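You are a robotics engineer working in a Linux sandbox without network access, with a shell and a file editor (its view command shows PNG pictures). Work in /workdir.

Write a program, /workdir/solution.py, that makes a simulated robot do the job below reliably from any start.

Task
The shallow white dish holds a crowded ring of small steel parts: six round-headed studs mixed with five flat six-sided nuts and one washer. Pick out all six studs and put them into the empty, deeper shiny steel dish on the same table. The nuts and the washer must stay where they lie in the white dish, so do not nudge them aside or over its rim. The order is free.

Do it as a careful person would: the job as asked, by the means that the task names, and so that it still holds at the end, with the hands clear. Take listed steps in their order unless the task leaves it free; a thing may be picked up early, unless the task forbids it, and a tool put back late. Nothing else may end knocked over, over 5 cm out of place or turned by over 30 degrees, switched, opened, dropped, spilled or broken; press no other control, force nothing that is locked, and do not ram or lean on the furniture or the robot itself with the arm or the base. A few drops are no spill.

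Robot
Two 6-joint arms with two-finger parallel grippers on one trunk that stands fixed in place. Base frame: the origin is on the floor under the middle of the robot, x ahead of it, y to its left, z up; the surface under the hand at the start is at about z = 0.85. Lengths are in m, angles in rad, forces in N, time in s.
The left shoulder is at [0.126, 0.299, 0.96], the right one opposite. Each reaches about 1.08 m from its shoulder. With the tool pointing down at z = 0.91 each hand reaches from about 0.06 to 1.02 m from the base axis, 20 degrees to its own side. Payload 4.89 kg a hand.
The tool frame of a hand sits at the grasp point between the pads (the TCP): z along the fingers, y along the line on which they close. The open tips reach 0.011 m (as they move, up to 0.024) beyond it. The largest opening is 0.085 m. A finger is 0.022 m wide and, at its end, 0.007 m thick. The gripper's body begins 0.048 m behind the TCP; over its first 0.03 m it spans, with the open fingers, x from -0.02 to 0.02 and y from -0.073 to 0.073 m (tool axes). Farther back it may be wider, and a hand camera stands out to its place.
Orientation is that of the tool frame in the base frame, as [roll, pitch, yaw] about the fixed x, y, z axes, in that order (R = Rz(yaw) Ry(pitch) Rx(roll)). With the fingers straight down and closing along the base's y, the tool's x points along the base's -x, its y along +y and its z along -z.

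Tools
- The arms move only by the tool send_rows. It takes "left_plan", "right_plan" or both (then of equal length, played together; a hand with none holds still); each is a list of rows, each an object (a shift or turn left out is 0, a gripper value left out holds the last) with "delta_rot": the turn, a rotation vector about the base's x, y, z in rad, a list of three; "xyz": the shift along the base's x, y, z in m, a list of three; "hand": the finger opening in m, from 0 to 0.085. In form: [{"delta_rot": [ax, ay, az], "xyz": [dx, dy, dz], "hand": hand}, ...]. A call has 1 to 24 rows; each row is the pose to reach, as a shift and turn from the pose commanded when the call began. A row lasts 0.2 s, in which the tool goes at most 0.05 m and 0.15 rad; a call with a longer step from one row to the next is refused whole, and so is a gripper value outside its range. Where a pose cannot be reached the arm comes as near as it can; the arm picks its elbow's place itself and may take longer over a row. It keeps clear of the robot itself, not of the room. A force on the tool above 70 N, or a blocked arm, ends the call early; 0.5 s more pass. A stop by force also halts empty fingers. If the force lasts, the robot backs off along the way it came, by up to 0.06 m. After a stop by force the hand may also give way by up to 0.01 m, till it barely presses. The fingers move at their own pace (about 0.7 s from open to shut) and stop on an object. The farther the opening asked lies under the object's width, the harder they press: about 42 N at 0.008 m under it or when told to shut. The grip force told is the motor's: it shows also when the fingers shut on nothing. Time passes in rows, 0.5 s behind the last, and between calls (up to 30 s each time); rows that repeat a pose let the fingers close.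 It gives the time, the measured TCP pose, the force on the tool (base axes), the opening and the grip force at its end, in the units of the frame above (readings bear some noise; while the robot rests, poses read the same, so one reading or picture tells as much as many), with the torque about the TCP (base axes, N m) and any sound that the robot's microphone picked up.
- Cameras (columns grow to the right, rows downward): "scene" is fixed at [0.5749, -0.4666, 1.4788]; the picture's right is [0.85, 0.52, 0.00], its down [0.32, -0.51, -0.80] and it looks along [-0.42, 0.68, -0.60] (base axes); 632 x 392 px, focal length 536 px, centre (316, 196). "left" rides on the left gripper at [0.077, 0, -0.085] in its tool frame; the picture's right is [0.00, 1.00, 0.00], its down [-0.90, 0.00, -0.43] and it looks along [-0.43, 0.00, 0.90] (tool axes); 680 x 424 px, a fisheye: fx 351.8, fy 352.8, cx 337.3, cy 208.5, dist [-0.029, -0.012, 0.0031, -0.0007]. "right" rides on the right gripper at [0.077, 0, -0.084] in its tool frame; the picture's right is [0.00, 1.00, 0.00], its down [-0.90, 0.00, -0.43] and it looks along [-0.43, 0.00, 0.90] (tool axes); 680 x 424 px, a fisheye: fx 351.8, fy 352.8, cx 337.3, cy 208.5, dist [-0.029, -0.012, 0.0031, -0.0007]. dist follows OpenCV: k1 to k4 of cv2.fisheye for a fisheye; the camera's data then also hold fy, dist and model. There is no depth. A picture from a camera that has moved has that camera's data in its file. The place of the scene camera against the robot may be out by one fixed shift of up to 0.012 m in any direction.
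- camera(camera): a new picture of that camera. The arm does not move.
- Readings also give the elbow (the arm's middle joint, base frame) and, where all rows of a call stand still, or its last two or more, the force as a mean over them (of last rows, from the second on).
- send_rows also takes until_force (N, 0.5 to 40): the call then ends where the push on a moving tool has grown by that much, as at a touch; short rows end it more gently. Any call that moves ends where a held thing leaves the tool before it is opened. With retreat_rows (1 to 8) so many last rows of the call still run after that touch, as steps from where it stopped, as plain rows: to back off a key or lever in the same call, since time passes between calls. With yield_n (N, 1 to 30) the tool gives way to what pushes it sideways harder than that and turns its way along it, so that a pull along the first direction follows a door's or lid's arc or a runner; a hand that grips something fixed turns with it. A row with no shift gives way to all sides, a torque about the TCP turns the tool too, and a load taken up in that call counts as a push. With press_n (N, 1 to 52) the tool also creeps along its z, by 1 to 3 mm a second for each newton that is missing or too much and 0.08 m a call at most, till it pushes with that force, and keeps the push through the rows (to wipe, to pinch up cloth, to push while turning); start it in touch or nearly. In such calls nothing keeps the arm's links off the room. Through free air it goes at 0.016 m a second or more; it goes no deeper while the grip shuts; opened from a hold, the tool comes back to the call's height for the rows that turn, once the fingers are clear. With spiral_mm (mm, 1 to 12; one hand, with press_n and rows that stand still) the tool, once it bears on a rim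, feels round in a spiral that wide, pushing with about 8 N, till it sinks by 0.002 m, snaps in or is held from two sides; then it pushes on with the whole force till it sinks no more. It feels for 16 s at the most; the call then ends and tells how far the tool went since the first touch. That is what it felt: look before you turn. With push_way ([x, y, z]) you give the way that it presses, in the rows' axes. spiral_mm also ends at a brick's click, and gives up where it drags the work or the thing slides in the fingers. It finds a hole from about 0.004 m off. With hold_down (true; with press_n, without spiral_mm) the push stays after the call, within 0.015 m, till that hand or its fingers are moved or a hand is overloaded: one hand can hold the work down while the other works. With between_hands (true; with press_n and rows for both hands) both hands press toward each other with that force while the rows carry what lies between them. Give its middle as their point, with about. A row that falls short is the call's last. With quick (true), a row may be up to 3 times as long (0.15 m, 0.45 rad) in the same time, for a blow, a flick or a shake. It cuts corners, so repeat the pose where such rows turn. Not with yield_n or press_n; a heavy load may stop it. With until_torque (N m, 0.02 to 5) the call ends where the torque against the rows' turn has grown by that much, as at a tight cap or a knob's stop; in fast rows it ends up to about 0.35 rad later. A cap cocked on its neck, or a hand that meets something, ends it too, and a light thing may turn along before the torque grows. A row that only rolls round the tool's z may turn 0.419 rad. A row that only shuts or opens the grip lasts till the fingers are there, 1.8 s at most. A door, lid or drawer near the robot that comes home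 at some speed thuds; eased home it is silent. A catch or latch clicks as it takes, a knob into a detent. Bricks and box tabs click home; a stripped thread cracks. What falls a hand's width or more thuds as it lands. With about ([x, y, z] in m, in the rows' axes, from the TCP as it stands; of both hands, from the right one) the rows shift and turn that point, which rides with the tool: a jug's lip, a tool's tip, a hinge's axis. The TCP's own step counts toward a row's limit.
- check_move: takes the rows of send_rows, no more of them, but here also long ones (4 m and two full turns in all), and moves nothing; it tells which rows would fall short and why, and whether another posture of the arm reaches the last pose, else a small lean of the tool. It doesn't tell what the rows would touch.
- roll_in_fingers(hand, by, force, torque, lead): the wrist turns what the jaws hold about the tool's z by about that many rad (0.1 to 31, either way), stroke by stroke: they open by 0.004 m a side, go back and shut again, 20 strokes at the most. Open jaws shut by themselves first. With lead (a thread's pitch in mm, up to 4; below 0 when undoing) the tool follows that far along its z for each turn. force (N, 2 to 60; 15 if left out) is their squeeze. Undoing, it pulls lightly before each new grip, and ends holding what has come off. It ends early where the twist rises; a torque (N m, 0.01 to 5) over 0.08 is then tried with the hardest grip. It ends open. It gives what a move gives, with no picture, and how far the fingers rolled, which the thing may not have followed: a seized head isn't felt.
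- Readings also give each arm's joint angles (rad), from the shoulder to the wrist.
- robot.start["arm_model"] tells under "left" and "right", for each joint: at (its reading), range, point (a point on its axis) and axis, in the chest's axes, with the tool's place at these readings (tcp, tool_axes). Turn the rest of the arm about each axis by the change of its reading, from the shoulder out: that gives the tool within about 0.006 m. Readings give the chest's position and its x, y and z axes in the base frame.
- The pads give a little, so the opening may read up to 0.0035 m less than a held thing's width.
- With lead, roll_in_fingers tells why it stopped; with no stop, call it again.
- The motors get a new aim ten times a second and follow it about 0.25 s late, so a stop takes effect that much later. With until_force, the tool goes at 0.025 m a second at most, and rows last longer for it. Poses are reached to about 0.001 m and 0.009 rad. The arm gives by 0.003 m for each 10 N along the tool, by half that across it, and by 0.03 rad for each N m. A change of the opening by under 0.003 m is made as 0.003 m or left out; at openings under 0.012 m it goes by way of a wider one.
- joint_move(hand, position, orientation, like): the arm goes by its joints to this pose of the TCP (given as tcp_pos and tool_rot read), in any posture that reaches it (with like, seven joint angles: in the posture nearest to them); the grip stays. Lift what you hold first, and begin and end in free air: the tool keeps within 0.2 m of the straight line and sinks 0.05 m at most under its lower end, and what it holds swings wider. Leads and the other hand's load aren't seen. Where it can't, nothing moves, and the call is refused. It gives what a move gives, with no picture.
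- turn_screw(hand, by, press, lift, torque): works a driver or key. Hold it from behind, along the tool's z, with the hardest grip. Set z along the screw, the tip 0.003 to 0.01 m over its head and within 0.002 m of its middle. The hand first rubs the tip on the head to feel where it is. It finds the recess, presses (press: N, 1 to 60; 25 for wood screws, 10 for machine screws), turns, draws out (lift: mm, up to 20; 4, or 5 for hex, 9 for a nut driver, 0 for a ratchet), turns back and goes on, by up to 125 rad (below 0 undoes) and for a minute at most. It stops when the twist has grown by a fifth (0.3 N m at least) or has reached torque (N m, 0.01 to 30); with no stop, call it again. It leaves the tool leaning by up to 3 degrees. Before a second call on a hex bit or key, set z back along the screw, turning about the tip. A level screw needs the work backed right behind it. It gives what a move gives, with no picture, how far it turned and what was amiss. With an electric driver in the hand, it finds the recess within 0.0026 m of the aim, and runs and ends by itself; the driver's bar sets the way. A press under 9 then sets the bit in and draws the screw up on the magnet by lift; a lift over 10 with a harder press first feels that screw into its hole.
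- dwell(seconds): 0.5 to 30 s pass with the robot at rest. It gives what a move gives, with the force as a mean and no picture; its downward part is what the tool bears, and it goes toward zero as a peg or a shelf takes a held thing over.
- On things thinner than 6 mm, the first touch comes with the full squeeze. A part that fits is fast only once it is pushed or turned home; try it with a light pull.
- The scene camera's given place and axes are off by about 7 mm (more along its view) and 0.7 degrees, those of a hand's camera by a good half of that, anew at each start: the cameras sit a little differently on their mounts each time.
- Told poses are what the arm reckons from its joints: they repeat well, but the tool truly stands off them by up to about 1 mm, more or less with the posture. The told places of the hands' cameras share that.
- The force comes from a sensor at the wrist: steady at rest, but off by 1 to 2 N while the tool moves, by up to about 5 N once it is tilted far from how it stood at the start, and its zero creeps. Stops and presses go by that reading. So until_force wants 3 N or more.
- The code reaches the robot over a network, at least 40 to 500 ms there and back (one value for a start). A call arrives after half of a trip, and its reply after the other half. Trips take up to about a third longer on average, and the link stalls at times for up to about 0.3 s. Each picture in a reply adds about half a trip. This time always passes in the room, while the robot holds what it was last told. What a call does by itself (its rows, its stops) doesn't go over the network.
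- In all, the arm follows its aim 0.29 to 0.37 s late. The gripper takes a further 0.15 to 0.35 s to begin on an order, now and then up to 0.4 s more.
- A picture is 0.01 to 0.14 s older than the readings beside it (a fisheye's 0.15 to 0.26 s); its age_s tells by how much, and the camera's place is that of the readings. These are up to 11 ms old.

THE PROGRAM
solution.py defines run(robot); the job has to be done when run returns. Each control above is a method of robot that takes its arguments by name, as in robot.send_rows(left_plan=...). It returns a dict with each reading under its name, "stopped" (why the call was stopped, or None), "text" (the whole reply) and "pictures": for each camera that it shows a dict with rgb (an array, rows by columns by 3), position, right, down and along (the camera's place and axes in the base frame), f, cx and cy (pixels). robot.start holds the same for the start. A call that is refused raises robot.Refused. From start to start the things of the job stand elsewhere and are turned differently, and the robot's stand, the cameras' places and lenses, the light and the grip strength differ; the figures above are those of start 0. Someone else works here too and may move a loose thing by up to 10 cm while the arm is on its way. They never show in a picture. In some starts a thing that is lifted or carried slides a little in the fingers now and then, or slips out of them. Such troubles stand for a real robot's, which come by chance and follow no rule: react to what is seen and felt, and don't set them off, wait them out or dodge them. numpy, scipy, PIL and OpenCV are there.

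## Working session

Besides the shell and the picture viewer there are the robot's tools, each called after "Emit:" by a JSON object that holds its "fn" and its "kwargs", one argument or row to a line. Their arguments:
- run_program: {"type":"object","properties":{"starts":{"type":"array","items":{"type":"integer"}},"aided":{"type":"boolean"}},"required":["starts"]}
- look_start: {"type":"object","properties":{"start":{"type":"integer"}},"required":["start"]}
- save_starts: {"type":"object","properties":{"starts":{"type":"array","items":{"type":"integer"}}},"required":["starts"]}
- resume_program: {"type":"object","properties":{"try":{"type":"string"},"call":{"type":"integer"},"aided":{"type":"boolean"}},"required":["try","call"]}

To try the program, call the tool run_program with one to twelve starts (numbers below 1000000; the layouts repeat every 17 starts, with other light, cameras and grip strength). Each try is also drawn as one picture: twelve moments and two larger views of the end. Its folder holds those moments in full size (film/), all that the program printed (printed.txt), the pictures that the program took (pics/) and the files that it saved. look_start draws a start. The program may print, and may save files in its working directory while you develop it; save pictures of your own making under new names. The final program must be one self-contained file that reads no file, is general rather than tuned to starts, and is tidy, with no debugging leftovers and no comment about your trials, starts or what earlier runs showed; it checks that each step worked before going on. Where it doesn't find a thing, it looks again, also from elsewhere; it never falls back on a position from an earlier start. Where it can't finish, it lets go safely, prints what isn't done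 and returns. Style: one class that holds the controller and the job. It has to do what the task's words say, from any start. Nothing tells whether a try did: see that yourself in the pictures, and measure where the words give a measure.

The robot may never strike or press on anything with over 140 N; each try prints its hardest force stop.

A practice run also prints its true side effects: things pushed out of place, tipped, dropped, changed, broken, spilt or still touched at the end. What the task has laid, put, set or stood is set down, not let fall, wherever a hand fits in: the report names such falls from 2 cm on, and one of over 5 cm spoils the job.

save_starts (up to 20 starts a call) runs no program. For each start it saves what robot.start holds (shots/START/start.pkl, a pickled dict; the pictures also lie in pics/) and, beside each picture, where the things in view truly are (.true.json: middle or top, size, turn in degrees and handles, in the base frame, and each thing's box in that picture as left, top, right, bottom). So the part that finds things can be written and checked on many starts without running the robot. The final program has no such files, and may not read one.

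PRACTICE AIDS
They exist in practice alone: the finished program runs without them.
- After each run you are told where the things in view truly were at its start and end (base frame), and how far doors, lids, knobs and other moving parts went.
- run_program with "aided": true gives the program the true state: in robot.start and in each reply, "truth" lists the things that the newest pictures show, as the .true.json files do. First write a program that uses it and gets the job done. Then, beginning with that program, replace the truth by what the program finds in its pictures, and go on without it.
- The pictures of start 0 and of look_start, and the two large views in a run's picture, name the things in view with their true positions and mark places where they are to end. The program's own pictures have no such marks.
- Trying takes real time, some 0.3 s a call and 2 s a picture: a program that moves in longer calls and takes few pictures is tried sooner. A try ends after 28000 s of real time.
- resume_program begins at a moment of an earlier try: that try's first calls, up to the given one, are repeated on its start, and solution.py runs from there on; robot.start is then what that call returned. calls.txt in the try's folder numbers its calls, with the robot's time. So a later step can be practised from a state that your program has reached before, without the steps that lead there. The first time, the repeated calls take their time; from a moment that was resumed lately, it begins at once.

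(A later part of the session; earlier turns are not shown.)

```bash
cd /workdir && cp src/final.py solution.py && wc -l solution.py && cat solution.py
```

```text
847 solution.py
"""Move the six studs from the white dish into the steel dish, leaving nuts and washer alone.

The parts are found by matching their outlines to hand-camera pictures from several sides.
Each stud is gripped where the fingers keep clear of its neighbours, and is set down by touch.
"""

import heapq
import itertools
from collections import namedtuple
from functools import partial

import cv2
import numpy as np
from numpy.lib.stride_tricks import sliding_window_view
from scipy.ndimage import map_coordinates
from scipy.optimize import least_squares, minimize
from scipy.spatial.transform import Rotation

Dish = namedtuple("Dish", "name rim_radius rim_z floor_radius floor_z")
# A stud's point is the middle of its head, and its axis runs from foot to head.
Part = namedtuple("Part", "kind point axis score", defaults=[0.0])
Outline = namedtuple("Outline", "offsets tangents layers weights")
View = namedtuple("View", "picture grey free eye axes")
EdgeMap = namedtuple("EdgeMap", "eye low z cell layers seen")
Grasp = namedtuple("Grasp", "merit stud floor_z point yaw width opening")

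UP = np.array([0.0, 0.0, 1.0])
SIDES = {"left": 1, "right": -1}
EDGE, SHEEN = 0, 1  # the layers of an edge map

# The bench and the things on it.
TABLE_Z = 0.85
BENCH_LOW, BENCH_HIGH = np.array([0.2, -0.62]), np.array([0.56, 0.48])  # the free strip of the table
WHITE = Dish("white dish", 0.0948, 0.8725, 0.085, 0.854)
STEEL = Dish("steel dish", 0.076, 0.892, 0.058, 0.864)
STUDS = 6
HEAD_RADIUS, HEAD_THICKNESS, CHAMFER, RECESS_RADIUS = 0.00675, 0.005, 0.0011, 0.00175
SHANK_RADIUS, SHANK_LENGTH = 0.004, 0.0145
FOOT = HEAD_THICKNESS / 2 + SHANK_LENGTH  # from the head's middle to the shank's end
LYING_PITCH = np.arctan2(HEAD_RADIUS - SHANK_RADIUS, SHANK_LENGTH)
STUD_WIDTHS = np.array([0.008, 0.0138, 0.0198])  # as the fingers read them: shank, head and length
NUT_RADIUS, NUT_HOLE, NUT_HEIGHT = 0.0095, 0.004, 0.008
WASHER_RADIUS, WASHER_HOLE, WASHER_HEIGHT = 0.012, 0.00625, 0.0025

# The gripper.
TIP, TIP_WIDE_OPEN = 0.0235, 0.011  # how far the fingertips reach beyond the TCP
FINGER_WIDTH, FINGER_THICKNESS = 0.022, 0.0075
WIDE_OPEN, EMPTY = 0.085, 0.003
RELEASE = 0.009  # how much the fingers open to let go
TOUCH = 4.0  # N
MOUNT_PLAY = np.array([0.003, 0.003, 0.006, 0.004, 0.004, 0.003])  # a camera's usual shift and turn

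# Heights and ways.
HOVER_Z, OVERVIEW_Z, TRAVEL_Z = 0.932, 1.12, 1.22
CARRY_Z = STEEL.rim_z + 0.012  # of a carried stud's lowest point
STEP, CARRY_STEP, TURN_STEP = 0.04, 0.015, 0.145  # in one row
REACH_ACROSS = 0.35  # how far a hand can work on the other hand's side
PARKING = [(0.36, 0.55), (0.15, 0.83), (-0.1, 0.87)]  # of the left hand; mirrored for the right
LOOKOUTS = [(0.38, 0.45), (0.38, 0.22)]
CALIBRATION_VIEWS = [(OVERVIEW_Z, 0.0), (1.0, 1.2), (1.0, -1.2), (1.0, 0.0)]  # height, yaw
FIRST_LOOK = [(0.985, yaw) for yaw in (0.9, -0.9, 0.0)]
SECOND_LOOK = [(0.995, yaw) for yaw in (-1.3, -0.45, 1.3, 0.45)]

# Scores of a match, and patience.
FAINT, LIKELY, CLEAR = 0.22, 0.27, 0.35
TABLE_SEARCHES = [(FIRST_LOOK, CLEAR), (SECOND_LOOK, LIKELY), (FIRST_LOOK, LIKELY)]
MAX_PICKS, TRIES_IN_DISH, TRIES_ON_TABLE = 40, 6, 3


# Geometry

def unit(vector):
    return vector / max(np.linalg.norm(vector), 1e-12)


def distance(a, b):
    """The level distance between two points."""
    return np.linalg.norm(np.subtract(a[:2], b[:2]))


def heading(yaw, pitch=0.0):
    return np.array([np.cos(yaw) * np.cos(pitch), np.sin(yaw) * np.cos(pitch), np.sin(pitch)])


def finger_axes(yaw):
    """The level directions along the pads and along the closing line."""
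    return np.array([heading(yaw)[:2], heading(yaw + np.pi / 2)[:2]])


def pointing_down(yaw):
    """The tool's orientation; at yaw 0 the camera is on the robot's side of the hand."""
    return Rotation.from_euler("xyz", [np.pi, 0.0, np.pi + yaw])


def circle(radius, z, count):
    """Points and tangents of a level circle."""
    angle = np.arange(count) * 2 * np.pi / count
    cos, sin, zero = np.cos(angle), np.sin(angle), np.zeros(count)
    return np.c_[radius * cos, radius * sin, zero + z], np.c_[-sin, cos, zero]


def grid(low, high, step):
    """The points of a level rectangle, as an array of rows by columns by (x, y)."""
    xs, ys = (a + step * np.arange(int(round((b - a) / step))) for a, b in zip(low, high))
    return np.stack(np.meshgrid(xs, ys), axis=-1)


# Shapes of the parts

def is_upright(part):
    return part.kind != "stud" or part.axis[2] > 0.99


def is_lying(part):
    return part.kind == "stud" and abs(part.axis[2]) < 0.99


def resting_poses(floor_z, among_nuts):
    """The ways in which parts can rest on a level floor: upright, upside down, lying or leaning."""
    lying = HEAD_RADIUS * np.cos(LYING_PITCH) + HEAD_THICKNESS / 2 * np.sin(LYING_PITCH)
    poses = [("stud", FOOT, UP), ("stud", HEAD_THICKNESS / 2, -UP)]
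    poses += [("stud", lying, heading(yaw, LYING_PITCH)) for yaw in np.radians(range(0, 360, 12))]
    if among_nuts:
        poses += [("stud", height, heading(yaw, pitch)) for height, pitch in ((0.012, 0.53), (0.015, 0.79))
                  for yaw in np.radians(range(0, 360, 15))]
        poses += [("nut", 0.0, heading(yaw)) for yaw in np.radians(range(0, 60, 15))]
        poses += [("washer", 0.0, UP)]
    return [Part(kind, (floor_z + height) * UP, axis) for kind, height, axis in poses]


def footprint(part):
    """The room that a part takes, as discs: rows of x, y, radius and top z."""
    x, y, z = part.point
    if part.kind == "nut":
        return np.array([[x, y, NUT_RADIUS, z + NUT_HEIGHT]])
    if part.kind == "washer":
        return np.array([[x, y, WASHER_RADIUS, z + WASHER_HEIGHT]])
    if not is_lying(part):
        return np.array([[x, y, HEAD_RADIUS, z + (HEAD_THICKNESS / 2 if part.axis[2] > 0 else FOOT)]])
    across = unit(np.cross(UP, part.axis))
    head = [(part.point + s * across, 0.0032, HEAD_RADIUS) for s in (-0.0038, 0.0, 0.0038)]
    shank = [(part.point - s * part.axis, 0.0043, SHANK_RADIUS) for s in (0.005, 0.009, 0.0135)]
    return np.array([[p[0], p[1], radius, p[2] + rise] for p, radius, rise in head + shank])


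def wall(dish, xy):
    """A dish's sloping wall, as two rings of discs."""
    rings = [circle(dish.floor_radius + 0.003, dish.floor_z + 0.012, 180)[0],
             circle(dish.rim_radius - 0.002, dish.rim_z, 180)[0]]
    return np.insert(np.vstack(rings) + [*xy, 0.0], 2, 0.002, axis=1)


def line(points, tangents, layer=EDGE, weight=1.0):
    return Outline(points, tangents, np.full(len(points), layer), np.full(len(points), weight))


def joined(lines):
    return Outline(*(np.concatenate(column) for column in zip(*lines)))


def outline(part, eye):
    """The lines of a part that show from an eye."""
    if part.kind == "stud":
        return stud_outline(part, unit(eye - part.point))
    if part.kind == "washer":
        return joined(line(*circle(radius, WASHER_HEIGHT, 30), SHEEN) for radius in (WASHER_HOLE, WASHER_RADIUS))
    return joined([line(*circle(NUT_HOLE, NUT_HEIGHT, 30)), line(*hexagon(np.arctan2(part.axis[1], part.axis[0])))])


def hexagon(yaw):
    """Points and tangents of a nut's six upper edges."""
    points, tangents = [], []
    for side in yaw + np.arange(6) * np.pi / 3:
        along = heading(side + np.pi / 2)
        for s in np.linspace(-0.0033, 0.0033, 4):
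            points.append(0.87 * NUT_RADIUS * heading(side) + s * along + 0.85 * NUT_HEIGHT * UP)
            tangents.append(along)
    return np.array(points), np.array(tangents)


def stripes(radius, low, high, sides, step):
    """Points and tangents of lines along a cylinder that is seen from +x; its flanks are sides -1 and 1."""
    count = int((high - low) / step)
    levels = low + (np.arange(count) + 0.5) * (high - low) / max(count, 1)
    points = [[radius * np.sqrt(1 - side ** 2), radius * side, z] for side in sides for z in levels]
    return np.reshape(points, (-1, 3)), np.tile(UP, (len(points), 1))


def stud_outline(stud, to_eye):
    """A stud's visible lines: the rims and flanks of two cylinders, and the sheen along them."""
    near = unit(to_eye - (to_eye @ stud.axis) * stud.axis + 1e-6)
    frame = np.array([near, np.cross(stud.axis, near), stud.axis])
    ray_near, _, ray_axis = frame @ to_eye + 1e-9
    half, step = HEAD_THICKNESS / 2, 0.0012 / abs(ray_near)
    cylinders = [(HEAD_RADIUS, -half, half - CHAMFER), (SHANK_RADIUS, -FOOT, -half)]
    lines = [line(*circle(HEAD_RADIUS, half - CHAMFER, 36)), line(*circle(HEAD_RADIUS, -half, 30))]
    lines += [line(*stripes(*cylinder, (-1, 1), step)) for cylinder in cylinders]
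    # The end that faces the eye is the surest mark.
    foot_weight = 1 + 3 * max(-ray_axis, 0.0)
    lines += [line(*circle(SHANK_RADIUS, -FOOT, 20), EDGE, foot_weight)]
    if ray_axis > 0.25:
        lines += [line(*circle(RECESS_RADIUS, half, 16), EDGE, 2.5 * ray_axis)]
    if not is_upright(stud):
        lines += [line(*circle(SHANK_RADIUS, -FOOT, 20), SHEEN, foot_weight)]
    if is_lying(stud):
        lines += [line(*stripes(*cylinder, np.linspace(-0.75, 0.75, int(cylinder[0] / 0.001)), step), SHEEN)
                  for cylinder in cylinders]
        # A sheen that runs on past the ends belongs to something longer, such as a dish's wall.
        lines += [line(*stripes(SHANK_RADIUS, end, end + 0.009, (-0.8, 0, 0.8), 1.5 * step), SHEEN, -2.5)
                  for end in (-FOOT - 0.012, half + 0.004)]
    points, tangents, layers, weights = joined(lines)
    shown = np.ones(len(points), bool)
    for radius, low, high in cylinders:
        chord = np.sqrt(np.maximum((0.98 * radius) ** 2 - points[:, 1] ** 2, 0.0))
        radial = (np.array([-chord, chord]) - points[:, 0]) / ray_near
        axial = np.sort((np.array([[low], [high]]) - points[:, 2]) / ray_axis, axis=0)
        enters = np.maximum(np.maximum(radial[0], axial[0]), 0.0)
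        shown &= np.minimum(radial[1], axial[1]) - enters < 0.0003
    return Outline(points[shown] @ frame, tangents[shown] @ frame, layers[shown], weights[shown])


# Pictures

def pixels(picture, seen):
    """Pixels of points that are given in the camera's axes."""
    if picture.get("model") == "fisheye":
        radius = np.maximum(np.hypot(seen[..., 0], seen[..., 1]), 1e-9)
        angle = np.minimum(np.arctan2(radius, seen[..., 2]), 1.5)
        scale = angle * np.polyval([*picture["dist"][::-1], 1.0], angle ** 2) / radius
    else:
        scale = 1.0 / np.maximum(seen[..., 2], 1e-3)
    return np.stack([picture["cx"] + picture["f"] * seen[..., 0] * scale,
                     picture["cy"] + picture.get("fy", picture["f"]) * seen[..., 1] * scale], axis=-1)


def make_view(picture, opening=None):
    """A picture with its told camera pose; for a hand's camera, the gripper is masked out."""
    grey = np.log(picture["rgb"].astype(np.float32).mean(axis=2) + 20.0)
    free = np.zeros(grey.shape, np.float32)
    free[2:-2, 2:-2] = 1.0
    if opening is not None:
        tool_to_camera = np.array([[0.0, 1.0, 0.0], [-0.903, 0.0, -0.43], [-0.43, 0.0, 0.903]])
        tip = np.interp(opening, [0.04, WIDE_OPEN], [TIP, TIP_WIDE_OPEN]) + 0.006
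        inner = opening / 2 - 0.006 if opening > 0.02 else 0.0
        profile = [(inner, tip), (opening / 2 + 0.016, tip), (inner, -0.08), (0.12, -0.045)]
        for side in (-1, 1):
            corners = np.array([[x, side * y, z] for x in (-0.016, 0.016) for y, z in profile])
            seen = (corners - [0.077, 0.0, -0.085]) @ tool_to_camera.T
            cv2.fillConvexPoly(free, cv2.convexHull(pixels(picture, seen).astype(np.int32)), 0.0)
    axes = np.array([picture[key] for key in ("right", "down", "along")], float)
    return View(picture, grey, free, np.array(picture["position"], float), axes)


def remounted(view, mount):
    """The view with its camera shifted and turned in its own axes."""
    return view._replace(eye=view.eye + mount[:3] @ view.axes,
                         axes=Rotation.from_rotvec(mount[3:]).as_matrix() @ view.axes)


def sample(view, points):
    """Brightness at a 2-D array of base-frame points, and whether each is in sight."""
    where = pixels(view.picture, (points - view.eye) @ view.axes.T).astype(np.float32)
    return (cv2.remap(view.grey, where, None, cv2.INTER_CUBIC, borderMode=cv2.BORDER_REPLICATE),
            cv2.remap(view.free, where, None, cv2.INTER_LINEAR) > 0.99)


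def blur(image, sigma):
    return cv2.GaussianBlur(image, (0, 0), sigma)


def make_edge_map(view, low, high, z, cell):
    """A view's lines, laid out on a level plane: one layer of sharp edges and one of sheen.

    Each cell holds a line's strength with its doubled direction as a complex number, so that
    it does not matter whether shiny steel looks brighter or darker than its ground.
    """
    grey, in_sight = sample(view, np.insert(grid(low, high, cell), 2, z, axis=-1))
    seen = cv2.erode(in_sight.astype(np.float32), np.ones((5, 5), np.uint8))
    dy, dx = np.gradient(blur(grey, 0.8))
    energy = dx * dx + dy * dy
    noise = 4 * np.median(energy[in_sight]) + 1e-5 if in_sight.any() else 1.0
    tensor = np.dstack([dx * dx - dy * dy, 2 * dx * dy]) * seen[..., None]
    edges = tensor / (blur(energy, 2.0) + noise)[..., None]
    sheen = blur(tensor, 1.0) / (blur(energy, 1.0) + noise + 0.0004)[..., None]
    layers = np.array([edges - blur(edges, 3.0), sheen])
    layers = ((layers[..., 0] + 1j * layers[..., 1]) * seen).astype(np.complex64)
    return EdgeMap(view.eye, np.array(low), z, cell, layers, seen)


def cells(edge_map, points):
    """The rows and the columns in which base-frame points appear in a map."""
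    rays = points - edge_map.eye
    hits = edge_map.eye + rays * (edge_map.z - edge_map.eye[2]) / rays[:, 2:]
    return ((hits[:, :2] - edge_map.low) / edge_map.cell).T[::-1]


def erase(edge_map, points):
    """Take the lines through these points out of a map."""
    rest = np.ones(edge_map.seen.shape, np.uint8)
    for row, column in np.rint(cells(edge_map, points)).T:
        cv2.circle(rest, (int(column), int(row)), 4, 0, -1)
    edge_map.layers[:] *= rest


# Finding the dishes

def rim_scores(view, dish, low, high, cell):
    """The edge strength along a dish's rim, for each place in a grid; it may look a little off in size."""
    margin = int(1.03 * dish.rim_radius / cell) + 4
    edges = make_edge_map(view, low - margin * cell, high + margin * cell, dish.rim_z, cell).layers[EDGE]
    x, y = np.meshgrid(*[np.arange(-margin, margin + 1)] * 2)
    scores = []
    for scale in (0.97, 1.0, 1.03):
        ring = np.exp(-0.5 * ((np.hypot(x, y) - scale * dish.rim_radius / cell) / 0.7) ** 2)
        kernel = (ring / ring.sum() * np.exp(2j * np.arctan2(y, x))).astype(np.complex64)
        scores.append(sum(cv2.filter2D(take(edges).copy(), -1, take(kernel).copy()) for take in (np.real, np.imag)))
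    return np.max(scores, axis=0)[margin:-margin, margin:-margin]


def find_rim(views, dish, low, high, cell):
    """The best place for a dish within a rectangle, and its score over views that agree roughly."""
< truncated lines 324-528 >
...0.1 * (safety(room) + safety(gap)) - costs - level_cost
            best = merits.argmax()
            if room[best] > -0.003:
                point = np.array([*centres[best], tip_z + TIP])
                yield Grasp(merits[best], stud, floor_z, point, yaw, width, width + 2 * gap)


def free_spot(grasp, xy, obstacles):
    """The TCP's point and yaw for setting a held stud down in the steel dish, filling its far side first."""
    own = footprint(grasp.stud)
    along = np.abs((own[:, :2] - grasp.point[:2]) @ finger_axes(grasp.yaw)[0]) + own[:, 2]
    overhang = max(along.max() - FINGER_WIDTH / 2, 0.0)
    outer = (grasp.width + RELEASE) / 2 + FINGER_THICKNESS
    z = grasp.point[2] - grasp.floor_z + STEEL.floor_z
    centres = grid(xy - 0.036, xy + 0.039, 0.003).reshape(-1, 2)
    centres = centres[np.linalg.norm(centres - xy, axis=1) < 0.038]
    yaws = np.radians([0, 45, -45, 90])
    room = np.array([clearance(centres, yaw, -np.inf, outer, z - TIP, obstacles) for yaw in yaws]) - overhang
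    merits = np.minimum(room, 0.008) + 0.02 * centres[:, 0] - 0.0003 * np.abs(yaws)[:, None]
    turn, place = np.unravel_index(merits.argmax(), merits.shape)
    return np.array([*centres[place], z]), yaws[turn]


class StudSorter:
    """Drives the robot through the job."""

    def __init__(self, robot):
        self.robot = robot
        self.reading = robot.start
        self.hand = None  # the one that works
        self.mount = np.zeros(6)  # the correction of its camera
        self.places = {}  # dish: where its middle was last seen
        self.stored = []  # the studs last seen in the steel dish
        self.lifted = 0
        self.held = None  # the grasp, while a stud is in the fingers
        self.slips = []  # where studs slipped out of the fingers
        self.failed = []  # the grasps that came to nothing

    # The job

    def run(self):
        try:
            self.find_dishes()
            self.choose_hand()
            self.calibrate()
            self.move_studs()
        except (RuntimeError, self.robot.Refused) as trouble:
            print(f"Stopped early: {trouble}")
        try:
            self.withdraw()
        except (RuntimeError, self.robot.Refused) as trouble:
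            print(f"The hand could not withdraw: {trouble}")
        if self.missing:
            print(f"Not done: {self.missing} of the {STUDS} studs not seen in the steel dish.")
        else:
            print(f"All {STUDS} studs are in the steel dish.")

    @property
    def missing(self):
        return STUDS - len(self.stored)

    def move_studs(self):
        """Clear the white dish. While studs are missing, search it and the table from other sides."""
        for table_stations, least in TABLE_SEARCHES:
            for stations in (FIRST_LOOK, SECOND_LOOK):
                self.clear(partial(self.look_into, WHITE, stations), WHITE.floor_z, TRIES_IN_DISH)
                if not self.missing:
                    return
            self.count_stored()
            for xy in self.table_patches():
                if self.missing:
                    self.clear(partial(self.look_at_table, xy, table_stations, least), TABLE_Z, TRIES_ON_TABLE)

    def clear(self, look, floor_z, tries):
        """Move studs from one place until a fresh look shows none that can be gripped."""
        while grasp := self.best_grasp(look(), floor_z, tries):
            if self.lifted + len(self.failed) >= MAX_PICKS:
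                raise RuntimeError("too many picks came to nothing")
            if self.pick(grasp):
                self.deliver()
                self.count_stored()
            else:
                self.failed.append(grasp)

    def best_grasp(self, parts, floor_z, tries):
        """The safest grasp on any of the studs among these parts; None if there is none."""
        studs = [part for part in parts if part.kind == "stud"]
        studs = [stud for rank, stud in enumerate(studs) if rank < self.missing or stud.score >= CLEAR]
        others = [part for part in parts if part.kind != "stud"]
        walls = [wall(dish, xy) for dish, xy in self.places.items()]
        ranked = []
        for stud in studs:
            failed = self.failures(stud)
            if len(failed) >= tries:
                continue
            obstacles = np.vstack(walls + [footprint(part) for part in studs + others if part is not stud])
            for grasp in grasps(stud, floor_z, obstacles):
                repeats = sum(abs(np.sin(grasp.yaw - old.yaw)) < 0.15 for old in failed)
                ranked.append((grasp.merit + 0.015 * stud.score - 0.004 * len(failed) - 0.002 * repeats, grasp))
        return max(ranked, key=lambda entry: entry[0])[1] if ranked else None

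    def failures(self, stud):
        return [grasp for grasp in self.failed if distance(grasp.stud.point, stud.point) < 0.004]

    def pick(self, grasp):
        """Check that the stud is still there, and close the fingers on it. True if they hold it."""
        above = [*grasp.point[:2], HOVER_Z]
        self.grip(grasp.opening)
        if not self.move(above, grasp.yaw):
            return False
        stud = fit_part(part_maps([self.look()], grasp.stud.point[:2], 0.0, grasp.floor_z), grasp.stud)
        in_place = stud.score >= LIKELY and distance(stud.point, grasp.stud.point) < 0.0025
        if not in_place and not self.failures(grasp.stud):
            return False
        self.move(grasp.point, feel=True)
        if np.linalg.norm(self.position - grasp.point) < 0.002:
            self.grip(0.0)
            if self.opening < grasp.width + 0.002 and np.abs(STUD_WIDTHS - self.opening).min() < 0.0018:
                self.held = grasp
                self.lifted += 1
                return True
            self.grip(grasp.opening)
        self.rise(HOVER_Z)
        return False

    def deliver(self):
        """Carry the held stud low over the rim and set it down in the steel dish, unless it slips out."""
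        grasp = self.held
        height = grasp.point[2] - grasp.floor_z + CARRY_Z
        if not (self.carry([*grasp.point[:2], height]) and self.carry([*self.places[STEEL], height], 0.0)):
            return
        self.track(STEEL, self.look())
        obstacles = [wall(STEEL, self.places[STEEL])] + [footprint(stud) for stud in self.stored]
        for tries_left in (2, 1, 0):
            point, yaw = free_spot(grasp, self.places[STEEL], np.vstack(obstacles))
            if not self.carry([*point[:2], height], yaw):
                return
            self.move(point - 0.004 * UP, feel=True)
            if self.position[2] < point[2] + 0.012 or not tries_left:
                break
            obstacles.append([[*point[:2], 0.015, STEEL.floor_z + 0.02]])
            self.rise(height)
        self.release()

    def carry(self, point, yaw=None):
        """Move with a stud in the fingers. False if it was lost on the way."""
        for _ in range(3):
            arrived = self.move(point, yaw)
            if self.opening < EMPTY:
                self.slips.append(self.position)
                self.release()
                return False
            if arrived:
                return True
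        raise RuntimeError("the way with the stud is blocked or out of reach")

    def release(self):
        self.grip(self.held.width + RELEASE)
        self.held = None
        self.rise(HOVER_Z)

    def count_stored(self):
        """Count the studs in the steel dish, and look again if there are fewer than were lifted."""
        expected = min(self.lifted, STUDS)
        self.stored = self.look_into(STEEL, FIRST_LOOK)[:expected]
        if len(self.stored) < expected:
            self.stored = max(self.stored, self.look_into(STEEL, SECOND_LOOK)[:expected], key=len)

    def withdraw(self):
        """Put back a stud that is still held, and take the hand clear."""
        if self.held:
            self.rise(HOVER_Z + 0.006)
            self.move([*self.held.point[:2], self.position[2]], self.held.yaw)
            self.move(self.held.point, feel=True)
            self.release()
        if self.hand:
            self.rise(OVERVIEW_Z)

    # Getting ready

    def find_dishes(self):
        """Find both dishes roughly with all cameras, moving the hands to other lookouts if need be."""
        pictures = self.reading["pictures"]
        for lookout in (None, *LOOKOUTS):
            if lookout:
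                for hand, side in SIDES.items():
                    self.move([lookout[0], side * lookout[1], TRAVEL_Z], hand=hand)
                pictures = {camera: self.picture(camera) for camera in ("scene", *SIDES)}
            views = [make_view(picture, self.reading.get(f"{camera}_opening")) for camera, picture in pictures.items()]
            for dish in (WHITE, STEEL):
                xy, score = find_rim(views, dish, BENCH_LOW, BENCH_HIGH, 0.002)
                if score > 0.8:
                    self.places[dish] = xy
            if len(self.places) == 2:
                return
        raise RuntimeError("the two dishes were not found")

    def choose_hand(self):
        """Work with the hand on the dishes' side, and park the other out of its way."""
        on_the_left = self.places[WHITE][1] + self.places[STEEL][1] > -0.05
        hand, idle = ("left", "right") if on_the_left else ("right", "left")
        self.move([0.38, self.measured_pose(idle)[0][1], TRAVEL_Z], hand=idle)
        for x, y in PARKING:
            self.move([x, SIDES[idle] * y, TRAVEL_Z], hand=idle)
        self.hand = hand

    def calibrate(self):
        """Find how the hand's camera sits on its mount, from the white dish's rim."""
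        for _ in range(3):
            near = self.places[WHITE]
            mount, self.places[WHITE], misfit = fit_mount(self.survey(near, CALIBRATION_VIEWS), WHITE, near)
            if misfit < 0.0007 and distance(near, self.places[WHITE]) < 0.03:
                self.mount = mount
                return
        raise RuntimeError("the pictures of the white dish do not agree")

    # Looking

    def picture(self, camera):
        return self.robot.camera(camera=camera)["pictures"][camera]

    def look(self):
        return remounted(make_view(self.picture(self.hand), self.opening), self.mount)

    def survey(self, xy, stations):
        """Views of one place from several sides, with the fingers out of the way."""
        if self.opening < WIDE_OPEN - 0.003:
            self.grip(WIDE_OPEN)
        views = []
        for z, yaw in stations:
            self.move(np.array([*xy, z]) + 0.01 * heading(yaw), yaw)
            views.append(self.look())
        return views

    def track(self, dish, view):
        """Find a dish anew near its last place: in this view, or else from higher up."""
        near = self.places[dish]
        for yaw in (None, 0.0, 1.2, -1.2):
            if yaw is not None:
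                self.move([*near, OVERVIEW_Z], yaw)
                view = self.look()
            xy, score = find_rim([view], dish, near - 0.13, near + 0.13, 0.001)
            if score > LIKELY:
                self.places[dish] = xy
                return
        raise RuntimeError(f"the {dish.name} is no longer to be seen")

    def look_into(self, dish, stations):
        """The parts in a dish, the clearest first."""
        for _ in range(3):
            near = self.places[dish]
            views = self.survey(near, stations)
            self.track(dish, views[-1])
            if distance(near, self.places[dish]) < 0.02:
                break
        xy, reach = self.places[dish], dish.floor_radius - 0.003
        maps = part_maps(views, xy, reach, dish.floor_z)
        for edge_map in maps:
            erase(edge_map, circle(dish.floor_radius, dish.floor_z, 360)[0] + [*xy, 0.0])
        return find_parts(maps, xy, reach, resting_poses(dish.floor_z, dish is WHITE), FAINT)

    def look_at_table(self, xy, stations, least):
        """The studs on the bare table round xy, the clearest first."""
        maps = part_maps(self.survey(xy, stations), xy, 0.08, TABLE_Z)
        return [stud for stud in find_parts(maps, xy, 0.08, resting_poses(TABLE_Z, False), least)
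                if np.all((BENCH_LOW < stud.point[:2]) & (stud.point[:2] < BENCH_HIGH))
                and all(distance(stud.point, place) > dish.rim_radius for dish, place in self.places.items())]

    def table_patches(self):
        """Places from which to search the table round the dishes, beginning where studs slipped out."""
        def nearest(xy, places):
            return min(distance(xy, place) for place in places)

        patches = grid(BENCH_LOW + 0.07, BENCH_HIGH + 0.04, 0.11).reshape(-1, 2)
        patches = patches[SIDES[self.hand] * patches[:, 1] > -REACH_ACROSS]
        return sorted((xy for xy in patches if nearest(xy, self.places.values()) < 0.27),
                      key=lambda xy: nearest(xy, self.slips or [self.places[WHITE]]))

    # Moving

    def measured_pose(self, hand):
        return np.array(self.reading[f"{hand}_tcp_pos"]), Rotation.from_euler("xyz", self.reading[f"{hand}_tool_rot"])

    @property
    def position(self):
        return self.measured_pose(self.hand)[0]

    @property
    def opening(self):
        return self.reading[f"{self.hand}_opening"]

    def grip(self, opening):
        self.reading = self.robot.send_rows(**{f"{self.hand}_plan": [{"hand": float(opening)}]})

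    def move(self, point, yaw=None, hand=None, feel=False):
        """Go straight to a pose; with feel, slowly and only as far as a touch. True if it was reached."""
        hand, point = hand or self.hand, np.array(point, float)
        start, turned = self.measured_pose(hand)
        shift = point - start
        steps = np.linalg.norm(shift) / (CARRY_STEP if self.held else STEP)
        if steps > 22:
            return self.move(start + shift / 2, yaw, hand) and self.move(point, yaw, hand)
        orientation = turned if yaw is None else pointing_down(yaw)
        turn = (orientation * turned.inv()).as_rotvec()
        count = 22 if feel else int(np.ceil(max(steps, np.linalg.norm(turn) / TURN_STEP, 1)))
        rows = [{"xyz": (share * shift).tolist(), "delta_rot": (share * turn).tolist()}
                for share in np.minimum(np.arange(1, count + 3) / count, 1.0)]  # the last two let the arm settle
        self.reading = self.robot.send_rows(**{f"{hand}_plan": rows}, **({"until_force": TOUCH} if feel else {}))
        end, turned = self.measured_pose(hand)
        return (not self.reading["stopped"] and np.linalg.norm(end - point) < 0.003
                and (turned * orientation.inv()).magnitude() < 0.04)

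    def rise(self, z):
        """Go straight up to this height, unless the hand is above it."""
        for _ in range(3):
            if self.position[2] > z - 0.003 or self.move([*self.position[:2], z]):
                return
        raise RuntimeError("the hand cannot rise")


def run(robot):
    StudSorter(robot).run()
```

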